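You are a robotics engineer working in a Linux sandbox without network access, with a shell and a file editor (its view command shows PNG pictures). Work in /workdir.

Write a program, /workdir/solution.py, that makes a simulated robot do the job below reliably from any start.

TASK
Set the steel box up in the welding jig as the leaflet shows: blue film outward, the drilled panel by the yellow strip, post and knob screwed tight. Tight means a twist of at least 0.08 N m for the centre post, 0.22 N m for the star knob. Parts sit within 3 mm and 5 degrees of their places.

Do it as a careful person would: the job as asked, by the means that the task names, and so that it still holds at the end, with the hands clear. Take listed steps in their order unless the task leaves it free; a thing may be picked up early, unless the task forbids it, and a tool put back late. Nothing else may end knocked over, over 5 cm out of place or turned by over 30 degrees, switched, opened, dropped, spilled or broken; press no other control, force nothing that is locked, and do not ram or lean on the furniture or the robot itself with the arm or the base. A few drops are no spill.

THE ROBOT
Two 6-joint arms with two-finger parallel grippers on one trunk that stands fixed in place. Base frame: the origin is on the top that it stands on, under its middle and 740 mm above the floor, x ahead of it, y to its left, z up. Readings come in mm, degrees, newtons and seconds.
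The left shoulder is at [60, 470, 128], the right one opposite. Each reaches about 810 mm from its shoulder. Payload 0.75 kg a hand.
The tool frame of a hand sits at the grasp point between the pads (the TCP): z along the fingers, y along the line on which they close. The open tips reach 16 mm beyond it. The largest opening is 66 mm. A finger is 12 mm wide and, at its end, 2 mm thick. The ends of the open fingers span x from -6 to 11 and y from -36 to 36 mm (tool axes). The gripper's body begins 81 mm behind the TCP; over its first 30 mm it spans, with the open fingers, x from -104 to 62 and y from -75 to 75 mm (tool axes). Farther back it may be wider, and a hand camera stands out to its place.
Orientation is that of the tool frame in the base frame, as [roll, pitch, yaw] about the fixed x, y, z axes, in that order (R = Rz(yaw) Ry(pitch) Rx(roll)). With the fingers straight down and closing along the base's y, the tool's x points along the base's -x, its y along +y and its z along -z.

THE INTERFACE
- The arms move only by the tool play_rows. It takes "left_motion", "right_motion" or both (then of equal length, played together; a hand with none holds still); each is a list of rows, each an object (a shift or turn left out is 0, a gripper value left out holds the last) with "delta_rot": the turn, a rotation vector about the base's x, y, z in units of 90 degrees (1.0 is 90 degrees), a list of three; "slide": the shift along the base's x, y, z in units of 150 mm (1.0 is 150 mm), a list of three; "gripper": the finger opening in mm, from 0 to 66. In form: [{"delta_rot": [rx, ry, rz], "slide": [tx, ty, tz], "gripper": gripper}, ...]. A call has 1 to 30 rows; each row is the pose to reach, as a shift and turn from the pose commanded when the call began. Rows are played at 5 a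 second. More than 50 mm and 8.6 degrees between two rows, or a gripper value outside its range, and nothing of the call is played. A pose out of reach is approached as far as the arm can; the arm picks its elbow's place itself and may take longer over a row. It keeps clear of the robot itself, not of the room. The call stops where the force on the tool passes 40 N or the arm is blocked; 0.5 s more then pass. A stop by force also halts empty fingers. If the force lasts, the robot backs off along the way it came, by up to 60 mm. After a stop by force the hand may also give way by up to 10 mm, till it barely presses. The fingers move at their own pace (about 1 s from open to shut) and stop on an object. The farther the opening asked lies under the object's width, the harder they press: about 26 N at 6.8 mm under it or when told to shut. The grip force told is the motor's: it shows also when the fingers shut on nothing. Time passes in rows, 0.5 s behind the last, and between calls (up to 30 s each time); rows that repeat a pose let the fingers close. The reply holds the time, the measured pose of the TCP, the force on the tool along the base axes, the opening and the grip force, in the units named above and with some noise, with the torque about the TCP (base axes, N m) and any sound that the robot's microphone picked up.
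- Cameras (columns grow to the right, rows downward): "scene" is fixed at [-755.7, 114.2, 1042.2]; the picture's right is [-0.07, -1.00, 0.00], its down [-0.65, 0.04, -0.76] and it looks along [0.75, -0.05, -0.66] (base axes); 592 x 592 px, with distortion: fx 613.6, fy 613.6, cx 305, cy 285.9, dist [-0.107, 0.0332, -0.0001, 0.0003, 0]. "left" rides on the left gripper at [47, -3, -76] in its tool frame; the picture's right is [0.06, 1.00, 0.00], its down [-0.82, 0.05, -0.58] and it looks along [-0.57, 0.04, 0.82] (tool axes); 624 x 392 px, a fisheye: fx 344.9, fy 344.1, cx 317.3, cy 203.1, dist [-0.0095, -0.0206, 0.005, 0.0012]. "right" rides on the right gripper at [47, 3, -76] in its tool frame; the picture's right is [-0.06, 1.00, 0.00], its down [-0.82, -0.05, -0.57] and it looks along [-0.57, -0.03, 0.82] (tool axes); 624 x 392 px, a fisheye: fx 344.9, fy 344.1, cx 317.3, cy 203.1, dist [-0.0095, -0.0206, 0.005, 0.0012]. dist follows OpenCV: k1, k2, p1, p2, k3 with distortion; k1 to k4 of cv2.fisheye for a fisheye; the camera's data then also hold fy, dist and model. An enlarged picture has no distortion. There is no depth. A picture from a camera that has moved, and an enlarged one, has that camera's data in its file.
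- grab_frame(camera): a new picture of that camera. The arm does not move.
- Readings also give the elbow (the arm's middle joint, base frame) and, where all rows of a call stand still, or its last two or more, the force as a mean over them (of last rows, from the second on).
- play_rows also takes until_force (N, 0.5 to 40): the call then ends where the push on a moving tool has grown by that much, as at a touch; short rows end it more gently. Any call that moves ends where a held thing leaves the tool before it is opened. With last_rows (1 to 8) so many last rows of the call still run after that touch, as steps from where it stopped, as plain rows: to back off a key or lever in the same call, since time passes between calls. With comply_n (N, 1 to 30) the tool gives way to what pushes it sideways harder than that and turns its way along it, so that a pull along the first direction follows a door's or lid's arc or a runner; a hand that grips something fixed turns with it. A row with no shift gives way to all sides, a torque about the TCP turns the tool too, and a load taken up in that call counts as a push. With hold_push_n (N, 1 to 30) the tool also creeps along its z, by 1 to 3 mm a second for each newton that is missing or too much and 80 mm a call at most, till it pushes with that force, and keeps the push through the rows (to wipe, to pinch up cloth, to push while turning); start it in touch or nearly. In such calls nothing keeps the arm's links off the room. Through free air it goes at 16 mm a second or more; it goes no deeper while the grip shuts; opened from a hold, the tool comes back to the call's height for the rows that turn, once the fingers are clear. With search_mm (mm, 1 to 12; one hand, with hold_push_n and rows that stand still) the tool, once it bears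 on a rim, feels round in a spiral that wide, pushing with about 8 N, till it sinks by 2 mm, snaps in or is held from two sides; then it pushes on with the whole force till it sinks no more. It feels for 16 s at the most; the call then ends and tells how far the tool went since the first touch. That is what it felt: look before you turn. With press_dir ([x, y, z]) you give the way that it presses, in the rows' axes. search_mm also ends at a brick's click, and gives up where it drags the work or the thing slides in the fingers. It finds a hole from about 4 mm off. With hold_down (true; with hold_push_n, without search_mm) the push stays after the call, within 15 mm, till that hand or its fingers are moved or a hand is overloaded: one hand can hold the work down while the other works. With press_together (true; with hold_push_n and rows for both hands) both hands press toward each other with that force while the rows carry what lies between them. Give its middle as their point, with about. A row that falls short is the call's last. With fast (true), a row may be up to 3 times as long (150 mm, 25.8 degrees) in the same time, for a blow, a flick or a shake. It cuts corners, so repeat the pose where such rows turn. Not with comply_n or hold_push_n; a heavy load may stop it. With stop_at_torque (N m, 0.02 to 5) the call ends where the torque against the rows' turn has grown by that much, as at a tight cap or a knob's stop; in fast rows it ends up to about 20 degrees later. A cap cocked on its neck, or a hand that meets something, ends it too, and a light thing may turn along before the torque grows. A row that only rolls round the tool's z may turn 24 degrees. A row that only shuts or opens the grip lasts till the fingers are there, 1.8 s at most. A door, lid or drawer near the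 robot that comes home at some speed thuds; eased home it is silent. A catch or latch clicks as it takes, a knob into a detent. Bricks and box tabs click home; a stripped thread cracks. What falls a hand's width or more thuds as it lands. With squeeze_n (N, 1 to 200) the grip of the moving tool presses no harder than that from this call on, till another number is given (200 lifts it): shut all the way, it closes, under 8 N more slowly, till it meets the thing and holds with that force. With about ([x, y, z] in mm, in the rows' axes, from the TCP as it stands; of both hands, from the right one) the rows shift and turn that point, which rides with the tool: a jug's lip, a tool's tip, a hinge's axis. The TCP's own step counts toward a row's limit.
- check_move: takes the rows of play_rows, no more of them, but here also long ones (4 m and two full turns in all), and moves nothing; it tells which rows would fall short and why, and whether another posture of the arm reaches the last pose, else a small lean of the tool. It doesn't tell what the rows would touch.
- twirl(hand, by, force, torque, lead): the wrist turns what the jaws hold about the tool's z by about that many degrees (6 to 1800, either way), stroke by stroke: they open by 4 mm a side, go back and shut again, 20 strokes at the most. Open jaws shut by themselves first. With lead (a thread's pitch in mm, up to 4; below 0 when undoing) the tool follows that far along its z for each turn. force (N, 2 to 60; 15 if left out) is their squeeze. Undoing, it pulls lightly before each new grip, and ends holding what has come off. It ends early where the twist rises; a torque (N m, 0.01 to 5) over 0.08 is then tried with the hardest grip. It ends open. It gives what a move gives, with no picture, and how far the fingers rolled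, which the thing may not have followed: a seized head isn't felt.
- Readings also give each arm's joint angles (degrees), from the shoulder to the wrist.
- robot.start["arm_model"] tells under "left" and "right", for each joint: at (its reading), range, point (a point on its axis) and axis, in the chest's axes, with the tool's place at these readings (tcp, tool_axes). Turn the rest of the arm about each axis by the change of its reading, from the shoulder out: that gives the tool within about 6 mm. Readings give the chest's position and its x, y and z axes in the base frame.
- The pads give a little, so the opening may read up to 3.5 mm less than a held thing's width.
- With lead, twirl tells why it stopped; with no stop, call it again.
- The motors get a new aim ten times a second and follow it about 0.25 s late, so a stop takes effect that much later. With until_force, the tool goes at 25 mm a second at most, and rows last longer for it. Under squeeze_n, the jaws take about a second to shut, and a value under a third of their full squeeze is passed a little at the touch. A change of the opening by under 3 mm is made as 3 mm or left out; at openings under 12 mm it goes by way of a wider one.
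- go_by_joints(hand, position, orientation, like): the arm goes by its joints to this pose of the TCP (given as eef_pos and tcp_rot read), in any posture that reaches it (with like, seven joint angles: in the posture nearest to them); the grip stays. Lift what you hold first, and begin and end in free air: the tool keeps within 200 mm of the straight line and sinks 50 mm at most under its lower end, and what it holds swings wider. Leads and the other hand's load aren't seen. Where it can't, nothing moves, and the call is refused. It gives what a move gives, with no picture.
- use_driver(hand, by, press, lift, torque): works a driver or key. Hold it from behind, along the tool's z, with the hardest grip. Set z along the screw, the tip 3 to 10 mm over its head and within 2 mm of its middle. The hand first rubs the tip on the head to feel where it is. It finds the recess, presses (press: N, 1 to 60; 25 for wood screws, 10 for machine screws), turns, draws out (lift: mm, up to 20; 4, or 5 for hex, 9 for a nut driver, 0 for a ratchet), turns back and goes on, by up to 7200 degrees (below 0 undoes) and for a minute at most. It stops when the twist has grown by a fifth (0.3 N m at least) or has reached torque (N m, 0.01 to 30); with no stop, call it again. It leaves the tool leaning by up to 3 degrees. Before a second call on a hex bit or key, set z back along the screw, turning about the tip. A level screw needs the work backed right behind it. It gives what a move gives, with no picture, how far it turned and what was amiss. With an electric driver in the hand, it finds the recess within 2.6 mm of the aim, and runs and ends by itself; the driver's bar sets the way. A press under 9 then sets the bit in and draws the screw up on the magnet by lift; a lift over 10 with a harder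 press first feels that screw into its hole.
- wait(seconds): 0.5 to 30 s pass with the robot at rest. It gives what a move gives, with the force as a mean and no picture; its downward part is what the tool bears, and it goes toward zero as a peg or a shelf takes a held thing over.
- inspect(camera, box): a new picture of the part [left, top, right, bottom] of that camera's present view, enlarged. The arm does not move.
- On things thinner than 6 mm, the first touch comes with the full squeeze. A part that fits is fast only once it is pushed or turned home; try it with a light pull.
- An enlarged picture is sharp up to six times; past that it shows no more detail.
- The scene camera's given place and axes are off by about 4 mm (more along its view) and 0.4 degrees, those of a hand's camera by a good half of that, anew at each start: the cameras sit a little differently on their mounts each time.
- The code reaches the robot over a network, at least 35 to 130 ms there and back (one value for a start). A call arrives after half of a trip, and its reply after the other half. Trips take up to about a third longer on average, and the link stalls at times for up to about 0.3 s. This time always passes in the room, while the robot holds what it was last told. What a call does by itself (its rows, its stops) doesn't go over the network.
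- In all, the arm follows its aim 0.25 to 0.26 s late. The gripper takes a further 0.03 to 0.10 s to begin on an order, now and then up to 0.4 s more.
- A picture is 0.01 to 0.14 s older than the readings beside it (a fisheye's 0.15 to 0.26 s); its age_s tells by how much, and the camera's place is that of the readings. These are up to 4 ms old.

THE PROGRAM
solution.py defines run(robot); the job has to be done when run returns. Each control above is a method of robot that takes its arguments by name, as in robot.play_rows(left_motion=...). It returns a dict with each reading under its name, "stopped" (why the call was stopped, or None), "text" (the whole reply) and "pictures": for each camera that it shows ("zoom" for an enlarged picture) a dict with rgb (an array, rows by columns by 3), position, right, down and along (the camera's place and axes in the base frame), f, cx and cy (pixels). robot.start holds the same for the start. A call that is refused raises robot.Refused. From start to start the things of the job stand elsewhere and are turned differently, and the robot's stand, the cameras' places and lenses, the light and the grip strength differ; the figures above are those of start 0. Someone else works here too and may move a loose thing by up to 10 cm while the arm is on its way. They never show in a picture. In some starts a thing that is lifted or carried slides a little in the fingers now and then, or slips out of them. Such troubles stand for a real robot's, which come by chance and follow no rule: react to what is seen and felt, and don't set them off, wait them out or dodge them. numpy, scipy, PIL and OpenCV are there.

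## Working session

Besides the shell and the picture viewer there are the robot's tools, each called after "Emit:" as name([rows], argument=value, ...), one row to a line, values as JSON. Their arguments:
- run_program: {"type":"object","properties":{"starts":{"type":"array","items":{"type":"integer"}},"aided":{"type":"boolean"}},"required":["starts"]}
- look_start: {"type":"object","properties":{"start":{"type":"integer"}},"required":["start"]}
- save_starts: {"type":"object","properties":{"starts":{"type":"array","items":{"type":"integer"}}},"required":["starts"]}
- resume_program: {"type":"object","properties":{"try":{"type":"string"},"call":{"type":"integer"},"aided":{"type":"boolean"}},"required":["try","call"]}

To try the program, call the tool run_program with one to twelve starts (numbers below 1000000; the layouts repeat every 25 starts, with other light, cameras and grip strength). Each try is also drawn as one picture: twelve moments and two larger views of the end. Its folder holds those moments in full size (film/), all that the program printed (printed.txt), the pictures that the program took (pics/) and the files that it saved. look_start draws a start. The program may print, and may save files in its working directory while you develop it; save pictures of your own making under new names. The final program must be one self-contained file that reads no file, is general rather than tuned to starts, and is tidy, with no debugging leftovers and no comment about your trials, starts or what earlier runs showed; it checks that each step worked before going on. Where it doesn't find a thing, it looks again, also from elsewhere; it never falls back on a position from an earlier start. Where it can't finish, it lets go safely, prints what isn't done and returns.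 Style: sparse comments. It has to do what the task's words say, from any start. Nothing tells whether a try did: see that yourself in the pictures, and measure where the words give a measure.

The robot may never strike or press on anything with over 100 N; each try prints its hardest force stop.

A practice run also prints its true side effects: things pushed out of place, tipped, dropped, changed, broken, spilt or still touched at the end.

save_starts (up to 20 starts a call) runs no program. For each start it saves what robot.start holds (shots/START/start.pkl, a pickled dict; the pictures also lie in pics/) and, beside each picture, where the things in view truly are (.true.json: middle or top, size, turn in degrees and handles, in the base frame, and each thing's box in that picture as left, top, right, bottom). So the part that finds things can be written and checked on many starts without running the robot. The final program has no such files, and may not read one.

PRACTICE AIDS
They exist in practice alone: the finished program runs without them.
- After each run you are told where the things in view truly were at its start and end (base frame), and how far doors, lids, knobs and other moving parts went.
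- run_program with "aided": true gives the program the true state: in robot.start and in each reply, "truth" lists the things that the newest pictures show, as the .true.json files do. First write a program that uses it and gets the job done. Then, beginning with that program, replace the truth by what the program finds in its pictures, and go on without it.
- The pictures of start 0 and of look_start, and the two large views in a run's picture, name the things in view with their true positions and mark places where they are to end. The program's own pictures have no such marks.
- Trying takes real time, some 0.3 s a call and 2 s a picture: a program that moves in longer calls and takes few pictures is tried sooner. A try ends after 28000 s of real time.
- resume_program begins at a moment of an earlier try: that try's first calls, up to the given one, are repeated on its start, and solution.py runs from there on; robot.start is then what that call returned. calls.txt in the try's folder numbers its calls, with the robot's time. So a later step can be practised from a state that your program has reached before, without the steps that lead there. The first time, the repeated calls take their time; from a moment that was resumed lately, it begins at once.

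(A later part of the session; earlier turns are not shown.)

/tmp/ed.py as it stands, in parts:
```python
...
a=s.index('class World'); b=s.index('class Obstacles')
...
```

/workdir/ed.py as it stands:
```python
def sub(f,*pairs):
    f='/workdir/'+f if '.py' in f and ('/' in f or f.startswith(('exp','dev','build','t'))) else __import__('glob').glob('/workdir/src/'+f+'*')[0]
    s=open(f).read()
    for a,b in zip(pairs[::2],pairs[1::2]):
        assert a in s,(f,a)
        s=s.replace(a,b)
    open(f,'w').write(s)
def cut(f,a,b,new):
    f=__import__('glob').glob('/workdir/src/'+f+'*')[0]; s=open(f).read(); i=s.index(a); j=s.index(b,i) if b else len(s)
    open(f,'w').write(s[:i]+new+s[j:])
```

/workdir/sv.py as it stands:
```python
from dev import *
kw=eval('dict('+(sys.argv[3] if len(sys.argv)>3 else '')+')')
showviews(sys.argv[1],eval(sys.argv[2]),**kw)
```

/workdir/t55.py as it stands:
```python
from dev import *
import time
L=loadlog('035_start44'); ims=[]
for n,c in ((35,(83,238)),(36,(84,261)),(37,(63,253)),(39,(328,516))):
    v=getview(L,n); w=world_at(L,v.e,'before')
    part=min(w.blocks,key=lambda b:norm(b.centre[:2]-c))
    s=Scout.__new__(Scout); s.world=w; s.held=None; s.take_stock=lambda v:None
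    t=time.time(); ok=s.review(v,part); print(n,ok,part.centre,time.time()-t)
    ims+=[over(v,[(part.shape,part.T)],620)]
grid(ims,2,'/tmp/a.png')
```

```bash
cd /workdir; diff runs/035_start44/solution.py solution.py | grep -v '^[<>]' | tr '\n' ' '; echo; diff runs/035_start44/solution.py solution.py | head -150; ls -la src backups/08 | head -40; grep -n "def group" -r src backups/0[678] runs/035_start44/solution.py
```

```text
535c535 --- 539c539,540 --- 541c542 --- 543c544 --- 550c551,552 --- 587,588c589 --- 1269a1271,1278 1430d1438 1436,1454d1443 1458,1462d1446 1466,1470d1449 1474,1476c1453,1456 --- 1479,1491d1458 1728c1695 --- 1952c1919 --- 1994,1995c1961,1962 --- 2000c1967,1968 --- 2006c1974 --- 2170a2139 2173,2176c2142,2146 --- 2266c2236,2237 --- 
535c535
< Grip = collections.namedtuple("Grip", "G width play cost")
---
> Grip = collections.namedtuple("Grip", "G coming width play cost")
539c539,540
<     """Two faces to pinch, with the tips so deep past their middle. The cost says how much less sure than others the hold is."""
---
>     """Two faces to pinch, with the tips so deep past their middle. The cost says how much less sure than others the hold is.
>     Fingers that come askew turn the part as they shut."""
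541c542
<     def __init__(self, middle, across, width, depth, cost=0.0, flips=(1,), play=2.5):
---
>     def __init__(self, middle, across, width, depth, cost=0.0, flips=(1,), skew=0.0):
543c544
<         self.width, self.cost, self.play = width, cost, play
---
>         self.width, self.cost, self.skew = width, cost, skew
550c551,552
<                 yield Grip(pose(self.middle - R @ (PAD, 0, TIPS - self.depth), R), self.width, self.play, self.cost)
---
>                 G = pose(self.middle - R @ (PAD, 0, TIPS - self.depth), R)
>                 yield Grip(G, turned(G, rz(self.skew), self.middle), self.width, 2.5 + abs(self.skew) / 2, self.cost)
587,588c589
<     # Near an end, or askew so that the block turns as the fingers shut.
<     handles += [Handle((x, -11.5, 22), rz(skew) @ Y, 18, 6, 2 + abs(x) / 15 + abs(skew) / 8, both, 2.5 + abs(skew) / 2)
---
>     handles += [Handle((x, -11.5, 22), Y, 18, 6, 2 + abs(x) / 15 + abs(skew) / 8, both, skew)
1269a1271,1278
> def fit_anew(view, thing, levels, others):
>     """The best fit of a thing where it is supposed to be, or at a patch of its colour beside that place."""
>     spots = [P.mean(0) for _, P in blobs(view, thing.colour, thing.centre[2], 0.3 * thing.radius ** 2, others)]
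>     beside = [spot for spot in spots if 5 < norm(spot - thing.centre) < 2 * thing.radius][:1]
>     return best([fit_at(view, thing, thing.centre, 8, levels, others)]
>                 + [fit_at(view, thing, spot, 0.3 * thing.radius, levels, others) for spot in beside])
> 
> 
1430d1438
<         self.ground = [vec(x, y), vec(x, -y)]
1436,1454d1443
<     def stack(self, base):
<         """The jig or the rack, with the parts in it."""
<         return [base] + [p for p in self.parts if p.base is base]
< 
<     def group(self, base):
<         return Group([(t.shape, inv(base.T) @ t.T) for t in self.stack(base)])
< 
<     def move(self, base, T):
<         D = T @ inv(base.T)
<         for thing in self.stack(base):
<             thing.T = D @ thing.T
< 
<     def lose(self, thing):
<         thing.last, thing.T, thing.base, thing.relaid = thing.T, None, None, False
< 
<     def free_slots(self):
<         taken = [apply(inv(self.rack.T), p.centre)[0] for p in self.stack(self.rack)[1:]]
<         return [pose((x, 0, 10), rz(90)) for x in RACK_SLOTS if all(abs(x - t) > 20 for t in taken)]
< 
1458,1462d1446
<     def surroundings(self, part):
<         """Everything, with the table at the height at which a part is seen to lie on it."""
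<         low = part.lowest(part.T)
<         return Obstacles(self.known(), self.foot, low * (abs(low) < 2.5))
< 
1466,1470d1449
<     def tops(self, thing):
<         """What a thing may come to lie on, with the heights."""
<         tops = [(self.board, 12.0), (self.jig, FEET + PLATE)] + [(self.cover, FEET + PLATE + 77)] * bool(self.cover.base)
<         return [(base, top) for base, top in tops if base.T is not None and base is not thing]
< 
1474,1476c1453,1456
<         for base, top in self.tops(thing):
<             beyond = (np.abs(apply(inv(base.T), spot)) - base.skin.max(0))[:2].max()
<             levels = levels * int(beyond > -25) + [top] * int(beyond < 15)
---
>         for base, top in ((self.board, 12.0), (self.jig, FEET + PLATE)):
>             if base.T is not None and base is not thing:
>                 beyond = (np.abs(apply(inv(base.T), spot)) - base.skin.max(0))[:2].max()
>                 levels = levels * int(beyond > -25) + [top] * int(beyond < 15)
1479,1491d1458
<     def bare_spots(self, part):
<         """Places with room between things that were seen on the table, the handiest first."""
<         table, obstacles = cv2.convexHull(np.float32(self.ground)), self.obstacles(part)
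<         options, spots = [], []
<         for distance, bearing in itertools.product(range(270, 601, 30), range(-70, 41, 4)):
<             spot = self.arm.shoulder * (1, 1, 0) + rz(bearing) @ X * distance
<             room = obstacles.distance(vec(*spot[:2], 15, 0.7 * part.radius)[None], table=False, limit=110)
<             if room > 12 and cv2.pointPolygonTest(table, (float(spot[0]), float(spot[1])), True) > 0:
<                 options.append((abs(distance - 390) / 5 + max(0, -45 - bearing) - room, spot))
<         for _, spot in sorted(options, key=lambda o: o[0]):
<             spots += [spot] * all(norm(spot - other) > 80 for other in spots)
<         return spots
< 
1728c1695
<         holds = spins @ np.array([g.G for g in grips])[:, None]
---
>         holds = spins @ np.array([g.coming for g in grips])[:, None]
1952c1919
<                     fresh = fit_at(view, part, part.centre, 8, levels, others)
---
>                     fresh = fit_anew(view, part, levels, others)
1994,1995c1961,1962
<         def fitted(x, z, turn, reaches, freedom=1.0):
<             T = tool @ pose((x, 0, z + 8), rot(Y * turn)) @ pose(Z * -8) @ inv(self.G)
---
>         def fitted(x, z, turn, reaches, freedom=1.0, roll=0.0):
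>             T = tool @ pose((x, 0, z + 8), rot(Y * turn + X * roll)) @ pose(Z * -8) @ inv(self.G)
2000c1967,1968
<         fit = fitted(0, 0, 0, (5, 4, 3, 2), 0.06 if len(views) == 1 else 1.0)
---
>         rolls = (0, -0.8, 0.8, -1.6, 1.6) if part is self.world.post else (0,)
>         fit = best(fitted(0, 0, 0, (5, 4, 3, 2), 0.06 if len(views) == 1 else 1.0, roll) for roll in rolls)
2006c1974
<         shows = fit.share > (0.45 if part is self.world.post else 0.55)
---
>         shows = fit.share > (0.4 if part is self.world.post else 0.55)
2170a2139
>         turn = turn if part.period >= 180 else angle(landed[:3, 2], Z)
2173,2176c2142,2146
<             # The higher end rides on a corner foot of the jig.
<             rise = landed[2, 0] * part.skin[:, 0].max()
<             home = far < 6 and (landed - seat.goal(k))[2, 3] + abs(rise) < 6
<             trim = -np.clip(rise / 3, -1.1, 1.1) * seat.goal(k)[:3, 0]
---
>             # An end that lies too far out rides high on a corner foot of the jig, or slips askew past it.
>             off, rise = deviation(landed, seat.goal(k)), landed[2, 0] * part.skin[:, 0].max()
>             askew = abs(off[0]) > 2 and abs(off[5]) > 1.1
>             home = far < 6 and off[2] + abs(rise) < 6 and not askew
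>             trim = -np.clip(off[0] if askew else rise / 3, -1.1, 1.1) * seat.goal(k)[:3, 0]
2266c2236,2237
<                 if fit.share > 0.6 and fit.count > 25:
---
>                 # A block the wrong way round still matches along its slot.
>                 if fit.share > (0.78 if part in w.blocks else 0.6) and fit.count > 25:
backups/08:
total 156
drwxr-xr-x  2 agent agent  4096 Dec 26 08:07 .
drwxr-xr-x 10 agent agent  4096 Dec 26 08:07 ..
-rw-r--r--  1 agent agent  6994 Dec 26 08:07 a_geom.py
-rw-r--r--  1 agent agent  1650 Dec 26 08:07 b_kin.py
-rw-r--r--  1 agent agent  5963 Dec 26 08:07 c_shape.py
-rw-r--r--  1 agent agent  4629 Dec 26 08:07 d_parts.py
-rw-r--r--  1 agent agent  5075 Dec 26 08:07 d_things.py
-rw-r--r--  1 agent agent  7450 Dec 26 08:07 e_fit.py
-rw-r--r--  1 agent agent  3744 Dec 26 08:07 f_calib.py
-rw-r--r--  1 agent agent 11161 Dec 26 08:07 g_arm.py
-rw-r--r--  1 agent agent 14528 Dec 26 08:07 h_find.py
-rw-r--r--  1 agent agent 10073 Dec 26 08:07 i_world.py
-rw-r--r--  1 agent agent  8920 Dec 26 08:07 j_plan.py
-rw-r--r--  1 agent agent 13815 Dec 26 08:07 k_eyes.py
-rw-r--r--  1 agent agent  9893 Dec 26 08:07 l_hands.py
-rw-r--r--  1 agent agent  9418 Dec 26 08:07 m_job.py
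-rw-r--r--  1 agent agent  4500 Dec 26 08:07 z_dev.py

src:
total 152
drwxr-xr-x 2 agent agent  4096 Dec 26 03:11 .
drwxr-xr-x 8 agent agent  4096 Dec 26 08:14 ..
-rw-r--r-- 1 agent agent  6994 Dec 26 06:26 a_geom.py
-rw-r--r-- 1 agent agent  1650 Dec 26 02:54 b_kin.py
-rw-r--r-- 1 agent agent  5963 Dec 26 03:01 c_shape.py
-rw-r--r-- 1 agent agent  4629 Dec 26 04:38 d_parts.py
-rw-r--r-- 1 agent agent  5115 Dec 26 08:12 d_things.py
-rw-r--r-- 1 agent agent  7450 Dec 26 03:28 e_fit.py
-rw-r--r-- 1 agent agent  3744 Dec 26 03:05 f_calib.py
-rw-r--r-- 1 agent agent 11161 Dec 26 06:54 g_arm.py
-rw-r--r-- 1 agent agent 15061 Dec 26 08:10 h_find.py
-rw-r--r-- 1 agent agent  7976 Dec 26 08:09 i_world.py
-rw-r--r-- 1 agent agent  8925 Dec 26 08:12 j_plan.py
-rw-r--r-- 1 agent agent 13930 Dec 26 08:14 k_eyes.py
-rw-r--r-- 1 agent agent 10115 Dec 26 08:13 l_hands.py
-rw-r--r-- 1 agent agent  9526 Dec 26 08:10 m_job.py
-rw-r--r-- 1 agent agent  4500 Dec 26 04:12 z_dev.py
backups/06/i_world.py:66:    def group(self, base):
backups/07/i_world.py:67:    def group(self, base):
backups/08/i_world.py:67:    def group(self, base):
runs/035_start44/solution.py:1440:    def group(self, base):
```

```bash
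cd /workdir; grep -o "src/[a-z_]*\.py\|[a-z]_[a-z]*\.py" /tmp/ed.py | sort | uniq -c; rm /tmp/ed.py; cp backups/08/i_world.py src/i_world.py; diff -rq src backups/08; cat build.py
cat > lint.py <<'E'
import ast,builtins,sys,re
import numpy as np
s=open('solution.py').read(); t=ast.parse(s)
defs={n.name for n in ast.walk(t) if isinstance(n,(ast.FunctionDef,ast.ClassDef))}
stores={n.attr for n in ast.walk(t) if isinstance(n,ast.Attribute) and isinstance(n.ctx,ast.Store)}
names={n.id for n in ast.walk(t) if isinstance(n,ast.Name) and isinstance(n.ctx,ast.Store)}|{a.arg for a in ast.walk(t) if isinstance(a,ast.arg)}
imports={(a.asname or a.name).split('.')[0] for n in ast.walk(t) if isinstance(n,(ast.Import,ast.ImportFrom)) for a in n.names}
handlers={n.name for n in ast.walk(t) if isinstance(n,ast.ExceptHandler)}
loads=[n for n in ast.walk(t) if isinstance(n,ast.Name) and isinstance(n.ctx,ast.Load)]
print('undefined names',{n.id for n in loads}-defs-names-imports-handlers-set(dir(builtins)))
fields=set(' '.join(re.findall(r'namedtuple\("\w+", "([^"]*)"',s)).split())
known=set(dir(np.zeros(1)))|set(dir([]))|set(dir({}))|set(dir(''))
def root(n):
    while isinstance(n,(ast.Attribute,ast.Call,ast.Subscript)): n=n.func if isinstance(n,ast.Call) else n.value
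    return getattr(n,'id',None)
attrs={n.attr for n in ast.walk(t) if isinstance(n,ast.Attribute) and isinstance(n.ctx,ast.Load) and root(n) not in imports}
print('unknown attributes',attrs-defs-stores-names-fields-known)
used={n.id for n in loads}|{n.attr for n in ast.walk(t) if isinstance(n,ast.Attribute) and isinstance(n.ctx,ast.Load)}
print('unused',(defs|stores|imports|{x.id for n in t.body if isinstance(n,ast.Assign) for x in ast.walk(n) if isinstance(x,ast.Name) and isinstance(x.ctx,ast.Store)})-used-{'__init__','run'})
E
python3 build.py; python3 lint.py; python3 build.py dev; python3 t55.py
```

```text
      2 src/d_things.py
      2 src/i_world.py
Files src/d_things.py and backups/08/d_things.py differ
Files src/h_find.py and backups/08/h_find.py differ
Files src/j_plan.py and backups/08/j_plan.py differ
Files src/k_eyes.py and backups/08/k_eyes.py differ
Files src/l_hands.py and backups/08/l_hands.py differ
Files src/m_job.py and backups/08/m_job.py differ
import sys,glob
fs=sorted(glob.glob('/workdir/src/[a-y]_*.py'))
if len(sys.argv)>1: fs+=['/workdir/src/z_dev.py']+[f for f in sys.argv[1:] if f!='dev']
txt=''.join(open(f).read() for f in fs)
if len(sys.argv)==1: txt=''.join(l for l in txt.splitlines(True) if not l.rstrip().endswith('#dev'))
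open('/workdir/solution.py','w').write(txt)
compile(open('/workdir/solution.py').read(),'solution.py','exec')
undefined names set()
unknown attributes {'_replace', 'grab_frame', 'Refused', 'inspect', 'check_move', 'play_rows', 'wait', 'go_by_joints'}
unused {'LEVEL', 'wrap'}
35 True [ 85.15 261.49  12.62] 12.40730619430542
36 True [ 84.94 260.95  13.34] 13.684696197509766
37 True [ 84.93 261.68  12.6 ] 10.67745590209961
39 True [327.02 492.04  13.4 ] 11.04483151435852
```

Emit:
run_program(starts=[20,21,22,23,24,32,37,39,50,51,55,56], aided=true)

```text
start 20: the program ran to its end; ended at 1228 s after 827 calls; force stops 0; side effects: none; picture: runs/037_start20/film.png
truly, at the start (base frame, mm): slotted block middle [160.0, 353.0, 14.0], turned 174.0 degrees; drilled side panel middle [458.0, 530.0, 45.0], turned -32.0 degrees; slotted block middle [54.0, 107.0, 14.0], turned 119.0 degrees; short side panel middle [434.0, 491.0, 45.0], turned -32.0 degrees; slotted block middle [108.0, 187.0, 14.0], turned -20.0 degrees; long side panel middle [483.0, 569.0, 45.0], turned -32.0 degrees; slotted block middle [174.0, 10.0, 14.0], turned -138.0 degrees; short side panel middle [410.0, 452.0, 45.0], turned -32.0 degrees; purge ring middle [436.0, 159.0, 7.0], turned -3.0 degrees; top cover middle [243.0, -92.0, 15.0], turned 134.0 degrees; thrust washer middle [675.0, 437.0, 17.0], turned 13.0 degrees; centre post middle [669.0, 486.0, 70.0], turned -115.0 degrees; star knob middle [655.0, 270.0, 12.0], turned 85.0 degrees; panel rack middle [446.0, 511.0, 14.0], turned -122.0 degrees; peg board middle [637.0, 418.0, 12.0], turned -115.0 degrees
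truly, at the end (base frame, mm): slotted block middle [358.0, 207.0, 30.0], turned 45.0 degrees; drilled side panel middle [278.0, 287.0, 56.0], turned -136.0 degrees; slotted block middle [252.0, 189.0, 30.0], turned -45.0 degrees; long side panel middle [350.0, 215.0, 56.0], turned 45.0 degrees; slotted block middle [271.0, 296.0, 30.0], turned -135.0 degrees; short side panel middle [260.0, 197.0, 56.0], turned -45.0 degrees; top cover middle [314.0, 250.0, 98.0], turned -135.0 degrees; thrust washer middle [315.0, 250.0, 118.0], turned -106.0 degrees; centre post middle [315.0, 251.0, 75.0], turned 110.0 degrees; star knob middle [315.0, 251.0, 135.0], turned 171.0 degrees; leaflet middle [544.0, 22.0, 133.0], turned -135.0 degrees; panel rack middle [446.0, 511.0, 14.0], turned -122.0 degrees; peg board middle [637.0, 418.0, 12.0], turned -115.0 degrees
253 v23 TIGHT centre post 0.22
729 v89 TROUBLE the cover does not go home
1224 v110 TIGHT star knob 0.55
1224 v110 DONE
real 1237 s, sim 1228 s

start 21: the program ran to its end; ended at 1335 s after 413 calls; force stops 0; side effects: none; picture: runs/037_start21/film.png
truly, at the start (base frame, mm): slotted block middle [508.0, 228.0, 14.0], turned 4.0 degrees; drilled side panel middle [535.0, 498.0, 45.0], turned -42.0 degrees; slotted block middle [57.0, 231.0, 14.0], turned -115.0 degrees; short side panel middle [504.0, 464.0, 45.0], turned -42.0 degrees; slotted block middle [93.0, 135.0, 14.0], turned -132.0 degrees; long side panel middle [567.0, 532.0, 45.0], turned -42.0 degrees; slotted block middle [330.0, 49.0, 14.0], turned 167.0 degrees; short side panel middle [473.0, 430.0, 45.0], turned -42.0 degrees; purge ring middle [688.0, 353.0, 19.0], turned 105.0 degrees; top cover middle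 [183.0, -69.0, 15.0], turned 112.0 degrees; thrust washer middle [749.0, 549.0, 5.0], turned 77.0 degrees; centre post middle [736.0, 407.0, 70.0], turned -110.0 degrees; star knob middle [698.0, 207.0, 18.0], turned 12.0 degrees; panel rack middle [520.0, 481.0, 14.0], turned -132.0 degrees; leaflet middle [550.0, 28.0, 133.0], turned -135.0 degrees
truly, at the end (base frame, mm): slotted block middle [508.0, 228.0, 14.0], turned 4.0 degrees; drilled side panel middle [535.0, 498.0, 45.0], turned -42.0 degrees; slotted block middle [57.0, 231.0, 14.0], turned -115.0 degrees; short side panel middle [504.0, 464.0, 45.0], turned -42.0 degrees; slotted block middle [93.0, 135.0, 14.0], turned -132.0 degrees; long side panel middle [567.0, 532.0, 45.0], turned -42.0 degrees; slotted block middle [330.0, 49.0, 14.0], turned 167.0 degrees; short side panel middle [473.0, 430.0, 45.0], turned -42.0 degrees; purge ring middle [687.0, 353.0, 19.0], turned 105.0 degrees; top cover middle [183.0, -69.0, 15.0], turned 112.0 degrees; thrust washer middle [749.0, 549.0, 5.0], turned 77.0 degrees; centre post middle [327.0, 259.0, 74.0], turned 117.0 degrees; star knob middle [698.0, 207.0, 18.0], turned 12.0 degrees; peg board middle [710.0, 337.0, 12.0], turned -110.0 degrees; leaflet middle [550.0, 28.0, 133.0], turned -135.0 degrees; panel rack middle [520.0, 481.0, 14.0], turned -132.0 degrees
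146 v24 TROUBLE not in place centre post
216 v32 TROUBLE the centre post cannot be taken where it lies
385 v50 TROUBLE the centre post cannot be taken where it lies
462 v55 TROUBLE the centre post cannot be taken where it lies
614 v68 TROUBLE the centre post cannot be taken where it lies
682 v73 TROUBLE the centre post cannot be taken where it lies
710 v76 TROUBLE the centre post cannot be taken where it lies
877 v92 TROUBLE the centre post cannot be taken where it lies
963 v97 TROUBLE the centre post cannot be taken where it lies
1103 v109 TROUBLE the centre post cannot be taken where it lies
1202 v115 TROUBLE the centre post cannot be taken where it lies
1270 v122 TROUBLE the centre post cannot be taken where it lies
Not finished: the centre post cannot be brought to its place
real 1884 s, sim 1335 s

start 22: the program ran to its end; ended at 1353 s after 895 calls; force stops 0; side effects: none; picture: runs/037_start22/film.png
truly, at the start (base frame, mm): slotted block middle [329.0, -18.0, 14.0], turned 132.0 degrees; drilled side panel middle [458.0, 575.0, 45.0], turned -32.0 degrees; slotted block middle [116.0, 154.0, 14.0], turned -162.0 degrees; short side panel middle [433.0, 536.0, 45.0], turned -32.0 degrees; slotted block middle [463.0, 158.0, 14.0], turned -47.0 degrees; long side panel middle [482.0, 614.0, 45.0], turned -32.0 degrees; slotted block middle [121.0, 29.0, 14.0], turned -157.0 degrees; short side panel middle [409.0, 497.0, 45.0], turned -32.0 degrees; purge ring middle [776.0, 381.0, 7.0], turned -50.0 degrees; top cover middle [197.0, -112.0, 15.0], turned 50.0 degrees; thrust washer middle [753.0, 586.0, 5.0], turned -3.0 degrees; centre post middle [625.0, 477.0, 70.0], turned -113.0 degrees; star knob middle [651.0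, 322.0, 12.0], turned -177.0 degrees; panel rack middle [446.0, 556.0, 14.0], turned -122.0 degrees; peg board middle [596.0, 408.0, 12.0], turned -113.0 degrees
truly, at the end (base frame, mm): slotted block middle [288.0, 225.0, 30.0], turned -45.0 degrees; drilled side panel middle [314.0, 323.0, 56.0], turned -135.0 degrees; slotted block middle [306.0, 331.0, 30.0], turned -135.0 degrees; short side panel middle [297.0, 233.0, 56.0], turned -45.0 degrees; slotted block middle [394.0, 242.0, 30.0], turned 46.0 degrees; slotted block middle [412.0, 348.0, 30.0], turned 135.0 degrees; short side panel middle [404.0, 340.0, 56.0], turned 135.0 degrees; top cover middle [351.0, 285.0, 98.0], turned -135.0 degrees; thrust washer middle [351.0, 286.0, 118.0], turned -65.0 degrees; centre post middle [350.0, 286.0, 75.0], turned 112.0 degrees; star knob middle [350.0, 286.0, 135.0], turned 83.0 degrees; leaflet middle [600.0, 72.0, 133.0], turned -133.0 degrees; peg board middle [596.0, 408.0, 12.0], turned -113.0 degrees; panel rack middle [446.0, 556.0, 14.0], turned -122.0 degrees
251 v24 TIGHT centre post 0.22
643 v83 TROUBLE the short panel does not go home
1349 v119 TIGHT star knob 0.37
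1349 v119 DONE
real 1230 s, sim 1353 s

start 23: the program ran to its end; ended at 1765 s after 1189 calls; force stops 0; side effects: none; picture: runs/037_start23/film.png
truly, at the start (base frame, mm): slotted block middle [112.0, 258.0, 14.0], turned -35.0 degrees; drilled side panel middle [454.0, 570.0, 45.0], turned -41.0 degrees; slotted block middle [225.0, 380.0, 14.0], turned -104.0 degrees; short side panel middle [424.0, 536.0, 45.0], turned -41.0 degrees; slotted block middle [227.0, 69.0, 14.0], turned 99.0 degrees; long side panel middle [484.0, 605.0, 45.0], turned -41.0 degrees; slotted block middle [411.0, 126.0, 14.0], turned 42.0 degrees; short side panel middle [394.0, 501.0, 45.0], turned -41.0 degrees; purge ring middle [745.0, 332.0, 7.0], turned -158.0 degrees; top cover middle [83.0, -123.0, 15.0], turned -124.0 degrees; thrust washer middle [529.0, 485.0, 14.0], turned 160.0 degrees; centre post middle [613.0, 518.0, 70.0], turned -135.0 degrees; star knob middle [471.0, 378.0, 18.0], turned -31.0 degrees; panel rack middle [439.0, 553.0, 14.0], turned -131.0 degrees; peg board middle [560.0, 465.0, 12.0], turned -135.0 degrees
truly, at the end (base frame, mm): slotted block middle [253.0, 189.0, 30.0], turned -45.0 degrees; drilled side panel middle [279.0, 288.0, 56.0], turned -135.0 degrees; slotted block middle [270.0, 296.0, 30.0], turned -135.0 degrees; slotted block middle [377.0, 313.0, 30.0], turned 135.0 degrees; long side panel middle [351.0, 214.0, 56.0], turned 46.0 degrees; slotted block middle [359.0, 207.0, 30.0], turned 45.0 degrees; short side panel middle [368.0, 305.0, 56.0], turned 135.0 degrees; purge ring middle [315.0, 251.0, 23.0], turned 67.0 degrees; top cover middle [316.0, 251.0, 98.0], turned -135.0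 degrees; thrust washer middle [314.0, 251.0, 118.0], turned -55.0 degrees; centre post middle [315.0, 251.0, 74.0], turned 89.0 degrees; star knob middle [615.0, 346.0, 12.0], turned 46.0 degrees; peg board middle [560.0, 465.0, 12.0], turned -135.0 degrees; panel rack middle [438.0, 553.0, 14.0], turned -131.0 degrees; leaflet middle [573.0, 36.0, 133.0], turned -137.0 degrees
253 v23 TIGHT centre post 0.15
945 v109 TROUBLE the star knob does not go in
1110 v121 TROUBLE not in place star knob
1447 v141 TROUBLE the star knob does not go in
1610 v152 TROUBLE the star knob does not go in
1733 v160 TROUBLE the star knob does not go home
Not finished: the star knob cannot be brought to its place
real 1655 s, sim 1764 s

start 24: the program ran to its end; ended at 1206 s after 741 calls; force stops 0; side effects: none; picture: runs/037_start24/film.png
truly, at the start (base frame, mm): slotted block middle [106.0, 293.0, 14.0], turned -144.0 degrees; drilled side panel middle [366.0, 445.0, 45.0], turned -32.0 degrees; slotted block middle [120.0, -22.0, 14.0], turned 103.0 degrees; short side panel middle [342.0, 406.0, 45.0], turned -32.0 degrees; slotted block middle [54.0, 69.0, 14.0], turned -46.0 degrees; long side panel middle [391.0, 484.0, 45.0], turned -32.0 degrees; slotted block middle [189.0, 16.0, 14.0], turned 137.0 degrees; short side panel middle [317.0, 367.0, 45.0], turned -32.0 degrees; purge ring middle [731.0, 378.0, 7.0], turned 64.0 degrees; top cover middle [82.0, -238.0, 15.0], turned 94.0 degrees; thrust washer middle [551.0, 352.0, 17.0], turned -126.0 degrees; centre post middle [608.0, 348.0, 70.0], turned -156.0 degrees; star knob middle [443.0, 214.0, 12.0], turned 141.0 degrees; panel rack middle [354.0, 426.0, 14.0], turned -122.0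 degrees; peg board middle [540.0, 317.0, 12.0], turned -156.0 degrees
truly, at the end (base frame, mm): slotted block middle [289.0, 136.0, 30.0], turned 45.0 degrees; drilled side panel middle [208.0, 216.0, 56.0], turned -135.0 degrees; slotted block middle [200.0, 224.0, 30.0], turned -135.0 degrees; short side panel middle [298.0, 234.0, 56.0], turned 135.0 degrees; slotted block middle [306.0, 242.0, 30.0], turned 135.0 degrees; long side panel middle [281.0, 144.0, 56.0], turned 45.0 degrees; slotted block middle [182.0, 119.0, 30.0], turned -45.0 degrees; short side panel middle [191.0, 127.0, 56.0], turned -45.0 degrees; purge ring middle [243.0, 181.0, 23.0], turned -44.0 degrees; top cover middle [82.0, -238.0, 15.0], turned 94.0 degrees; thrust washer middle [550.0, 352.0, 17.0], turned -125.0 degrees; centre post middle [244.0, 180.0, 74.0], turned 83.0 degrees; star knob middle [443.0, 214.0, 12.0], turned 141.0 degrees; leaflet middle [497.0, -5.0, 133.0], turned -140.0 degrees
260 v23 TIGHT centre post 0.23
330 v29 TROUBLE there is no way to the place of the slotted block
414 v37 TROUBLE the arm was stopped on its way
597 v51 TROUBLE there is no way to the place of the slotted block
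600 v52 TROUBLE there is no way to the place of the slotted block
605 v53 TROUBLE there is no way to the place of the slotted block
610 v54 TROUBLE there is no way to the place of the slotted block
956 v106 TROUBLE the cover cannot be taken where it lies
976 v109 TROUBLE the cover cannot be taken where it lies
996 v112 TROUBLE the cover cannot be taken where it lies
1016 v115 TROUBLE the cover cannot be taken where it lies
1036 v118 TROUBLE the cover cannot be taken where it lies
1058 v121 TROUBLE the cover cannot be taken where it lies
1078 v124 TROUBLE the cover cannot be taken where it lies
1098 v127 TROUBLE the cover cannot be taken where it lies
1118 v130 TROUBLE the cover cannot be taken where it lies
1139 v133 TROUBLE the cover cannot be taken where it lies
1159 v136 TROUBLE the cover cannot be taken where it lies
1180 v139 TROUBLE the cover cannot be taken where it lies
Not finished: the cover cannot be brought to its place
real 1404 s, sim 1206 s

start 32: the program ran to its end; ended at 1320 s after 854 calls; force stops 0; side effects: none; picture: runs/037_start32/film.png
truly, at the start (base frame, mm): slotted block middle [124.0, 119.0, 14.0], turned -98.0 degrees; drilled side panel middle [429.0, 510.0, 45.0], turned -35.0 degrees; slotted block middle [201.0, 82.0, 14.0], turned 44.0 degrees; short side panel middle [402.0, 472.0, 45.0], turned -35.0 degrees; slotted block middle [257.0, 29.0, 14.0], turned 71.0 degrees; long side panel middle [455.0, 548.0, 45.0], turned -35.0 degrees; slotted block middle [0.0, 188.0, 14.0], turned 63.0 degrees; short side panel middle [376.0, 434.0, 45.0], turned -35.0 degrees; purge ring middle [462.0, 380.0, 7.0], turned 41.0 degrees; top cover middle [215.0, -154.0, 15.0], turned 80.0 degrees; thrust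 washer middle [686.0, 494.0, 5.0], turned 6.0 degrees; centre post middle [629.0, 428.0, 70.0], turned -145.0 degrees; star knob middle [663.0, 279.0, 12.0], turned -124.0 degrees; panel rack middle [415.0, 491.0, 14.0], turned -125.0 degrees; peg board middle [567.0, 386.0, 12.0], turned -145.0 degrees
truly, at the end (base frame, mm): slotted block middle [253.0, 189.0, 30.0], turned -45.0 degrees; drilled side panel middle [279.0, 287.0, 56.0], turned -135.0 degrees; slotted block middle [376.0, 313.0, 30.0], turned 135.0 degrees; short side panel middle [261.0, 198.0, 56.0], turned -45.0 degrees; slotted block middle [270.0, 295.0, 30.0], turned -135.0 degrees; long side panel middle [351.0, 214.0, 56.0], turned 45.0 degrees; slotted block middle [359.0, 207.0, 30.0], turned 45.0 degrees; short side panel middle [369.0, 304.0, 56.0], turned 135.0 degrees; top cover middle [316.0, 250.0, 98.0], turned 45.0 degrees; thrust washer middle [315.0, 252.0, 118.0], turned -91.0 degrees; centre post middle [315.0, 251.0, 75.0], turned 79.0 degrees; star knob middle [315.0, 251.0, 135.0], turned 140.0 degrees; leaflet middle [495.0, 36.0, 133.0], turned -131.0 degrees; panel rack middle [415.0, 491.0, 14.0], turned -125.0 degrees; peg board middle [568.0, 386.0, 12.0], turned -146.0 degrees
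248 v23 TIGHT centre post 0.22
535 v51 TROUBLE the slotted block does not come free
747 v84 TROUBLE the short panel does not go home
864 v107 TROUBLE the cover does not go home
1316 v129 TIGHT star knob 0.37
1316 v129 DONE
real 1432 s, sim 1320 s

start 37: the program ran to its end; ended at 1169 s after 768 calls; force stops 0; side effects: none; picture: runs/037_start37/film.png
truly, at the start (base frame, mm): slotted block middle [137.0, 131.0, 14.0], turned -161.0 degrees; drilled side panel middle [438.0, 542.0, 45.0], turned -41.0 degrees; slotted block middle [284.0, 20.0, 14.0], turned -66.0 degrees; short side panel middle [407.0, 507.0, 45.0], turned -41.0 degrees; slotted block middle [88.0, 291.0, 14.0], turned -76.0 degrees; long side panel middle [468.0, 577.0, 45.0], turned -41.0 degrees; slotted block middle [361.0, 73.0, 14.0], turned -148.0 degrees; short side panel middle [377.0, 473.0, 45.0], turned -41.0 degrees; purge ring middle [467.0, 316.0, 7.0], turned 141.0 degrees; top cover middle [225.0, -180.0, 15.0], turned 113.0 degrees; thrust washer middle [421.0, 398.0, 5.0], turned -126.0 degrees; centre post middle [684.0, 458.0, 70.0], turned -163.0 degrees; star knob middle [515.0, 428.0, 24.0], turned 0.0 degrees; panel rack middle [423.0, 525.0, 14.0], turned -131.0 degrees; peg board middle [612.0, 436.0, 12.0], turned -163.0 degrees
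truly, at the end (base frame, mm): slotted block middle [271.0, 296.0, 30.0], turned -136.0 degrees; drilled side panel middle [278.0, 288.0, 56.0], turned -136.0 degrees; slotted block middle [253.0, 189.0, 30.0], turned -45.0 degrees; slotted block middle [377.0, 313.0, 30.0], turned 135.0 degrees; slotted block middle [359.0, 207.0, 30.0], turned 44.0 degrees; short side panel middle [369.0, 305.0, 56.0], turned 135.0 degrees; top cover middle [313.0, 251.0, 98.0], turned 45.0 degrees; thrust washer middle [314.0, 251.0, 118.0], turned -52.0 degrees; centre post middle [315.0, 251.0, 75.0], turned -103.0 degrees; star knob middle [315.0, 251.0, 135.0], turned 117.0 degrees; leaflet middle [506.0, -6.0, 133.0], turned -129.0 degrees; panel rack middle [422.0, 525.0, 14.0], turned -131.0 degrees; peg board middle [612.0, 436.0, 12.0], turned -163.0 degrees
277 v23 TIGHT centre post 0.22
1166 v105 TIGHT star knob 0.37
1166 v105 DONE
real 1271 s, sim 1169 s

start 39: the program ran to its end; ended at 1280 s after 863 calls; force stops 0; side effects: none; picture: runs/037_start39/film.png
truly, at the start (base frame, mm): slotted block middle [92.0, 177.0, 14.0], turned 32.0 degrees; drilled side panel middle [556.0, 481.0, 45.0], turned -48.0 degrees; slotted block middle [224.0, 49.0, 14.0], turned -84.0 degrees; short side panel middle [522.0, 451.0, 45.0], turned -48.0 degrees; slotted block middle [382.0, 70.0, 14.0], turned 18.0 degrees; long side panel middle [590.0, 512.0, 45.0], turned -48.0 degrees; slotted block middle [104.0, 86.0, 14.0], turned 16.0 degrees; short side panel middle [488.0, 420.0, 45.0], turned -48.0 degrees; purge ring middle [518.0, 297.0, 7.0], turned 7.0 degrees; top cover middle [238.0, -186.0, 15.0], turned -31.0 degrees; thrust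 washer middle [391.0, 501.0, 5.0], turned -149.0 degrees; centre post middle [721.0, 456.0, 70.0], turned -107.0 degrees; star knob middle [756.0, 289.0, 12.0], turned 72.0 degrees; panel rack middle [539.0, 466.0, 14.0], turned -138.0 degrees; peg board middle [699.0, 384.0, 12.0], turned -107.0 degrees
truly, at the end (base frame, mm): slotted block middle [253.0, 189.0, 30.0], turned -45.0 degrees; drilled side panel middle [279.0, 287.0, 56.0], turned -135.0 degrees; slotted block middle [271.0, 295.0, 30.0], turned -135.0 degrees; short side panel middle [368.0, 304.0, 56.0], turned 135.0 degrees; slotted block middle [359.0, 207.0, 30.0], turned 45.0 degrees; short side panel middle [260.0, 197.0, 56.0], turned -45.0 degrees; top cover middle [315.0, 250.0, 98.0], turned 44.0 degrees; thrust washer middle [314.0, 250.0, 118.0], turned -59.0 degrees; centre post middle [315.0, 251.0, 75.0], turned 124.0 degrees; star knob middle [315.0, 251.0, 135.0], turned -76.0 degrees; leaflet middle [564.0, 25.0, 133.0], turned -134.0 degrees; panel rack middle [539.0, 466.0, 14.0], turned -138.0 degrees
269 v24 TIGHT centre post 0.14
631 v74 TROUBLE the short panel does not go home
1276 v114 TIGHT star knob 0.39
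1276 v114 DONE
real 1311 s, sim 1280 s

start 50: the program ran to its end; ended at 1345 s after 883 calls; force stops 0; side effects: none; picture: runs/037_start50/film.png
truly, at the start (base frame, mm): slotted block middle [422.0, 146.0, 14.0], turned -1.0 degrees; drilled side panel middle [454.0, 492.0, 45.0], turned -62.0 degrees; slotted block middle [344.0, 56.0, 14.0], turned -148.0 degrees; short side panel middle [413.0, 470.0, 45.0], turned -62.0 degrees; slotted block middle [92.0, 115.0, 14.0], turned 55.0 degrees; long side panel middle [495.0, 513.0, 45.0], turned -62.0 degrees; slotted block middle [214.0, 63.0, 14.0], turned -154.0 degrees; short side panel middle [373.0, 449.0, 45.0], turned -62.0 degrees; purge ring middle [659.0, 492.0, 7.0], turned 42.0 degrees; top cover middle [153.0, -81.0, 15.0], turned -31.0 degrees; thrust washer middle [778.0, 344.0, 5.0], turned 162.0 degrees; centre post middle [584.0, 421.0, 70.0], turned -106.0 degrees; star knob middle [528.0, 199.0, 12.0], turned 160.0 degrees; panel rack middle [434.0, 481.0, 14.0], turned -152.0 degrees; peg board middle [563.0, 349.0, 12.0], turned -106.0 degrees
truly, at the end (base frame, mm): slotted block middle [271.0, 296.0, 30.0], turned -136.0 degrees; drilled side panel middle [278.0, 287.0, 56.0], turned -136.0 degrees; slotted block middle [359.0, 207.0, 30.0], turned 45.0 degrees; short side panel middle [260.0, 197.0, 56.0], turned -45.0 degrees; slotted block middle [253.0, 189.0, 30.0], turned -45.0 degrees; short side panel middle [369.0, 304.0, 56.0], turned 135.0 degrees; top cover middle [313.0, 252.0, 98.0], turned 44.0 degrees; thrust washer middle [314.0, 251.0, 118.0], turned 100.0 degrees; centre post middle [315.0, 251.0, 75.0], turned -106.0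 degrees; star knob middle [315.0, 251.0, 135.0], turned -129.0 degrees; panel rack middle [432.0, 481.0, 14.0], turned -152.0 degrees; leaflet middle [601.0, 101.0, 133.0], turned -137.0 degrees; peg board middle [563.0, 349.0, 12.0], turned -106.0 degrees
270 v23 TIGHT centre post 0.21
707 v90 TROUBLE the cover does not go home
795 v102 TROUBLE the star knob was missed
1342 v119 TIGHT star knob 0.54
1342 v119 DONE
real 1464 s, sim 1345 s

start 51: the program ran to its end; ended at 1169 s after 793 calls; force stops 0; side effects: none; picture: runs/037_start51/film.png
truly, at the start (base frame, mm): slotted block middle [187.0, 156.0, 14.0], turned 118.0 degrees; drilled side panel middle [518.0, 503.0, 45.0], turned -38.0 degrees; slotted block middle [357.0, 157.0, 14.0], turned 110.0 degrees; short side panel middle [490.0, 466.0, 45.0], turned -38.0 degrees; slotted block middle [457.0, 232.0, 14.0], turned 146.0 degrees; long side panel middle [547.0, 539.0, 45.0], turned -38.0 degrees; slotted block middle [86.0, 54.0, 14.0], turned -88.0 degrees; short side panel middle [462.0, 430.0, 45.0], turned -38.0 degrees; purge ring middle [668.0, 338.0, 7.0], turned 56.0 degrees; top cover middle [254.0, -26.0, 15.0], turned 135.0 degrees; thrust washer middle [707.0, 671.0, 5.0], turned 132.0 degrees; centre post middle [696.0, 479.0, 70.0], turned -139.0 degrees; star knob middle [538.0, 365.0, 15.0], turned 174.0 degrees; leaflet middle [544.0, 93.0, 133.0], turned -135.0 degrees; panel rack middle [504.0, 484.0, 14.0], turned -128.0 degrees
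truly, at the end (base frame, mm): slotted block middle [253.0, 259.0, 30.0], turned -45.0 degrees; drilled side panel middle [278.0, 358.0, 56.0], turned -135.0 degrees; slotted block middle [359.0, 277.0, 30.0], turned 45.0 degrees; short side panel middle [260.0, 268.0, 56.0], turned -45.0 degrees; slotted block middle [271.0, 366.0, 30.0], turned -134.0 degrees; long side panel middle [351.0, 285.0, 56.0], turned 45.0 degrees; short side panel middle [368.0, 375.0, 56.0], turned 135.0 degrees; top cover middle [315.0, 321.0, 98.0], turned -135.0 degrees; thrust washer middle [314.0, 321.0, 118.0], turned -33.0 degrees; centre post middle [315.0, 322.0, 75.0], turned -79.0 degrees; star knob middle [315.0, 322.0, 135.0], turned -165.0 degrees; panel rack middle [504.0, 484.0, 14.0], turned -128.0 degrees; leaflet middle [544.0, 93.0, 133.0], turned -135.0 degrees; peg board middle [640.0, 430.0, 12.0], turned -139.0 degrees
255 v23 TIGHT centre post 0.14
1165 v106 TIGHT star knob 0.36
1165 v106 DONE
real 1248 s, sim 1169 s

start 55: the program ran to its end; ended at 1298 s after 838 calls; force stops 0; side effects: none; picture: runs/037_start55/film.png
truly, at the start (base frame, mm): slotted block middle [203.0, 406.0, 14.0], turned -89.0 degrees; drilled side panel middle [428.0, 522.0, 45.0], turned -60.0 degrees; slotted block middle [-19.0, 141.0, 14.0], turned -122.0 degrees; short side panel middle [388.0, 499.0, 45.0], turned -60.0 degrees; slotted block middle [116.0, 93.0, 14.0], turned -173.0 degrees; long side panel middle [467.0, 545.0, 45.0], turned -60.0 degrees; slotted block middle [301.0, 34.0, 14.0], turned 32.0 degrees; short side panel middle [348.0, 476.0, 45.0], turned -60.0 degrees; purge ring middle [506.0, 348.0, 19.0], turned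 -161.0 degrees; top cover middle [220.0, -129.0, 15.0], turned 164.0 degrees; thrust washer middle [675.0, 471.0, 5.0], turned -16.0 degrees; centre post middle [617.0, 426.0, 70.0], turned -146.0 degrees; star knob middle [672.0, 286.0, 12.0], turned 169.0 degrees; panel rack middle [408.0, 510.0, 14.0], turned -150.0 degrees; peg board middle [555.0, 384.0, 12.0], turned -146.0 degrees
truly, at the end (base frame, mm): slotted block middle [270.0, 295.0, 30.0], turned -135.0 degrees; drilled side panel middle [279.0, 287.0, 56.0], turned -135.0 degrees; slotted block middle [359.0, 206.0, 30.0], turned 45.0 degrees; short side panel middle [261.0, 198.0, 56.0], turned -44.0 degrees; slotted block middle [377.0, 313.0, 30.0], turned 136.0 degrees; slotted block middle [253.0, 189.0, 30.0], turned -44.0 degrees; short side panel middle [369.0, 304.0, 56.0], turned 135.0 degrees; purge ring middle [314.0, 251.0, 23.0], turned 51.0 degrees; top cover middle [315.0, 250.0, 98.0], turned 45.0 degrees; thrust washer middle [314.0, 250.0, 118.0], turned -91.0 degrees; centre post middle [315.0, 251.0, 75.0], turned 81.0 degrees; star knob middle [315.0, 251.0, 135.0], turned 63.0 degrees; leaflet middle [541.0, 22.0, 133.0], turned -136.0 degrees; panel rack middle [406.0, 510.0, 14.0], turned -150.0 degrees; peg board middle [555.0, 384.0, 12.0], turned -146.0 degrees
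257 v23 TIGHT centre post 0.24
796 v94 TROUBLE the washer cannot be taken where it lies
1294 v127 TIGHT star knob 0.37
1294 v127 DONE
real 1397 s, sim 1298 s

start 56: the program ran to its end; ended at 1293 s after 834 calls; force stops 0; side effects: none; picture: runs/037_start56/film.png
truly, at the start (base frame, mm): slotted block middle [0.0, 231.0, 14.0], turned -45.0 degrees; drilled side panel middle [422.0, 399.0, 45.0], turned -38.0 degrees; slotted block middle [318.0, 20.0, 14.0], turned 129.0 degrees; short side panel middle [394.0, 362.0, 45.0], turned -38.0 degrees; slotted block middle [66.0, 64.0, 14.0], turned -60.0 degrees; long side panel middle [451.0, 435.0, 45.0], turned -38.0 degrees; slotted block middle [134.0, -9.0, 14.0], turned -112.0 degrees; short side panel middle [366.0, 326.0, 45.0], turned -38.0 degrees; purge ring middle [733.0, 383.0, 7.0], turned -113.0 degrees; top cover middle [135.0, -196.0, 15.0], turned 78.0 degrees; thrust washer middle [490.0, 551.0, 5.0], turned -117.0 degrees; centre post middle [625.0, 359.0, 70.0], turned -148.0 degrees; star knob middle [453.0, 203.0, 12.0], turned 14.0 degrees; panel rack middle [408.0, 380.0, 14.0], turned -128.0 degrees; peg board middle [561.0, 320.0, 12.0], turned -148.0 degrees
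truly, at the end (base frame, mm): slotted block middle [182.0, 118.0, 30.0], turned -45.0 degrees; drilled side panel middle [208.0, 217.0, 56.0], turned -135.0 degrees; slotted block middle [288.0, 136.0, 30.0], turned 45.0 degrees; short side panel middle [298.0, 234.0, 56.0], turned 135.0 degrees; slotted block middle [306.0, 242.0, 30.0], turned 136.0 degrees; slotted block middle [199.0, 225.0, 30.0], turned -135.0 degrees; short side panel middle [190.0, 127.0, 56.0], turned -45.0 degrees; purge ring middle [244.0, 180.0, 23.0], turned 95.0 degrees; top cover middle [244.0, 180.0, 98.0], turned 45.0 degrees; thrust washer middle [245.0, 181.0, 118.0], turned 61.0 degrees; centre post middle [244.0, 180.0, 75.0], turned 76.0 degrees; star knob middle [244.0, 180.0, 135.0], turned -79.0 degrees; panel rack middle [408.0, 381.0, 14.0], turned -128.0 degrees; leaflet middle [521.0, -5.0, 133.0], turned -133.0 degrees; peg board middle [561.0, 320.0, 12.0], turned -148.0 degrees
282 v23 TIGHT centre post 0.20
352 v29 TROUBLE the arm was stopped
1289 v107 TIGHT star knob 0.38
1289 v107 DONE
real 1292 s, sim 1293 s
```

```bash
cd /workdir
sed -n '/plan centre post/,$p' runs/037_start21/say.txt | head -60 | cut -c1-170; grep "learn\|anchor" runs/037_start21/say.txt | head -24 | tr '\n' ';'; python3 sv.py 037_start21 "[21,22,23,24]" "size=620,cols=2"
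```

```text
58 v17 plan centre post(740,412,68.6 t0 y0) cost 3.2 width 16 opening 32 lean 37  [-6.1 59.7 39.7 4.6 44.1 -9.4]
58 v17 go 1
94 v18 review centre post(740,412,68.6 t0 y0) 0.84 312 [-2.0 -0.0 0.8 -0.1 -0.1 -0.0]
94 v18 review washer(750,553,4.4 t0 y-0) 0.85 134 [0.3 0.0 0.1 0.2 -0.1 -0.0]
102 v18 creep 0.17 1.37 [-0.2 1.3 -1.3 0.3 2.0 0.5]
104 v18 creep 0.39 3.36 [1.3 0.2 0.2 0.1 1.4 0.1]
107 v18 at grip [0.1 0.2 0.5 0.0 0.1 0.4]
109 v18 gripped 14.70 [0.6 -0.8 0.8 0.1 -0.1 -0.0]
110 v18 lifted [-0.1 0.0 -1.9 0.3 0.1 -0.3] 14.70
110 v18 go 3
116 v19 anchor 0.96 442 [0.2 0.4 0.2 -0.0 0.0 -0.0]
116 v19 in hand centre post 0.59 165 [0.2 -0.0 0.2 0.1 0.1 -0.1]
121 v20 anchor 0.96 468 [0.4 0.5 0.2 -0.0 -0.0 -0.0]
121 v20 in hand centre post 0.60 191 [-13.1 -0.9 15.7 0.9 5.8 -0.8]
126 v20 at gate 7 0 0 [-0.4 -0.1 -0.6 0.3 -0.1 -0.1]
127 v20 creep 0.91 1.88 [-0.3 -0.0 -1.0 0.1 -0.8 -0.2]
129 v20 creep 0.87 2.76 [-0.7 -0.0 -1.0 0.1 -0.8 0.0]
129 v21 anchor 0.91 511 [0.1 0.5 0.2 -0.0 0.0 -0.0]
129 v21 in hand centre post 0.55 178 [0.0 0.9 -0.2 -0.2 -0.3 1.0]
129 v21 landed 0.00 [-0.1 2.2 0.3 0.4 -1.0 -0.5]
   TRUTH centre post [327.0 259.0 74.0] y117 t0
135 v22 anchor 0.92 512 [0.1 0.5 0.2 -0.0 0.0 -0.1]
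135 v22 check centre post 0.24 93 [-0.0 0.2 -0.1 -0.3 0.0 -0.0] loose 0.29 109 [1.0 -0.4 -3.8 -0.7 -1.2 0.0]
135 v22 go 1
141 v23 anchor 0.94 705 [-0.0 -0.1 -0.2 0.0 -0.0 -0.0]
141 v23 check centre post 0.37 143 [-0.3 -1.4 -0.1 0.2 0.0 -0.0] loose 0.44 152 [-5.6 0.3 3.9 1.7 3.9 0.0]
141 v23 go 1
146 v24 anchor 0.94 737 [0.0 -0.0 0.1 0.0 0.0 -0.0]
146 v24 check centre post 0.20 76 [0.3 -0.3 0.0 -0.1 -0.0 -0.0] loose 0.35 81 [6.6 4.0 -2.2 1.0 -6.9 -0.0]
146 v24 TROUBLE not in place centre post
146 v24 go 1
149 v25 go 1
152 v26 go 1
158 v27 found centre post(419,36,57.2 t168 y60)
158 v27 plan centre post(419,36,57.2 t168 y60) cost 5.6 width 16 opening 32 lean 47  [-35.1 49.4 66.5 -54.5 62.2 -64.8]
158 v27 go 1
177 v28 review centre post(419,36,57.2 t168 y60) 0.56 112 [5.3 -0.6 2.7 3.0 -14.2 0.0]
177 v28 review slotted block(335,52,12.7 t0 y-12) 0.96 340 [-0.5 -0.3 0.2 0.1 0.2 -0.1]
177 v28 found centre post(455,55,22.2 t76 y-50)
177 v28 go 1
203 v29 review centre post(455,55,22.2 t76 y-50) 0.44 49 [-0.7 -0.4 -3.8 4.6 2.0 0.1]
203 v29 review leaflet(555,32,131.0 t0 y-135) 0.89 49 [-0.8 -2.0 0.7 0.0 0.0 0.1]
203 v29 go 1
208 v30 go 1
211 v31 go 1
216 v32 found centre post(288,-447,12.5 t99 y80)
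216 v32 TROUBLE the centre post cannot be taken where it lies
216 v32 recover 65.90 False
242 v32 go 1
247 v33 go 1
249 v34 go 1
251 v35 go 1
254 v36 go 1
256 v37 go 1
259 v38 go 1
262 v39 go 1
266 v40 go 1
269 v41 found centre post(372,-10,56.0 t170 y45)
269 v41 plan centre post(372,-10,56.0 t170 y45) cost 5.8 width 16 opening 32 lean 51  [-43.5 43.6 79.7 -67.4 44.1 -69.4]
269 v41 go 1
9 v2 learn 0.93 719;13 v3 learn 0.93 769;16 v4 learn 0.95 809;22 v5 learn 0.94 904;26 v6 learn 0.95 772;30 v7 learn 0.94 852;34 v8 learn 0.95 928;38 v9 learn 0.95 1039;58 v17 learn 0.95 280;58 v17 learn 0.00 0;58 v17 learn 0.00 0;58 v17 learn 0.95 307;58 v17 learn 0.00 0;58 v17 learn 0.95 521;58 v17 learn 0.00 0;58 v17 learn 0.97 343;116 v19 anchor 0.96 442 [0.2 0.4 0.2 -0.0 0.0 -0.0];121 v20 anchor 0.96 468 [0.4 0.5 0.2 -0.0 -0.0 -0.0];129 v21 anchor 0.91 511 [0.1 0.5 0.2 -0.0 0.0 -0.0];135 v22 anchor 0.92 512 [0.1 0.5 0.2 -0.0 0.0 -0.1];141 v23 anchor 0.94 705 [-0.0 -0.1 -0.2 0.0 -0.0 -0.0];146 v24 anchor 0.94 737 [0.0 -0.0 0.1 0.0 0.0 -0.0];
```

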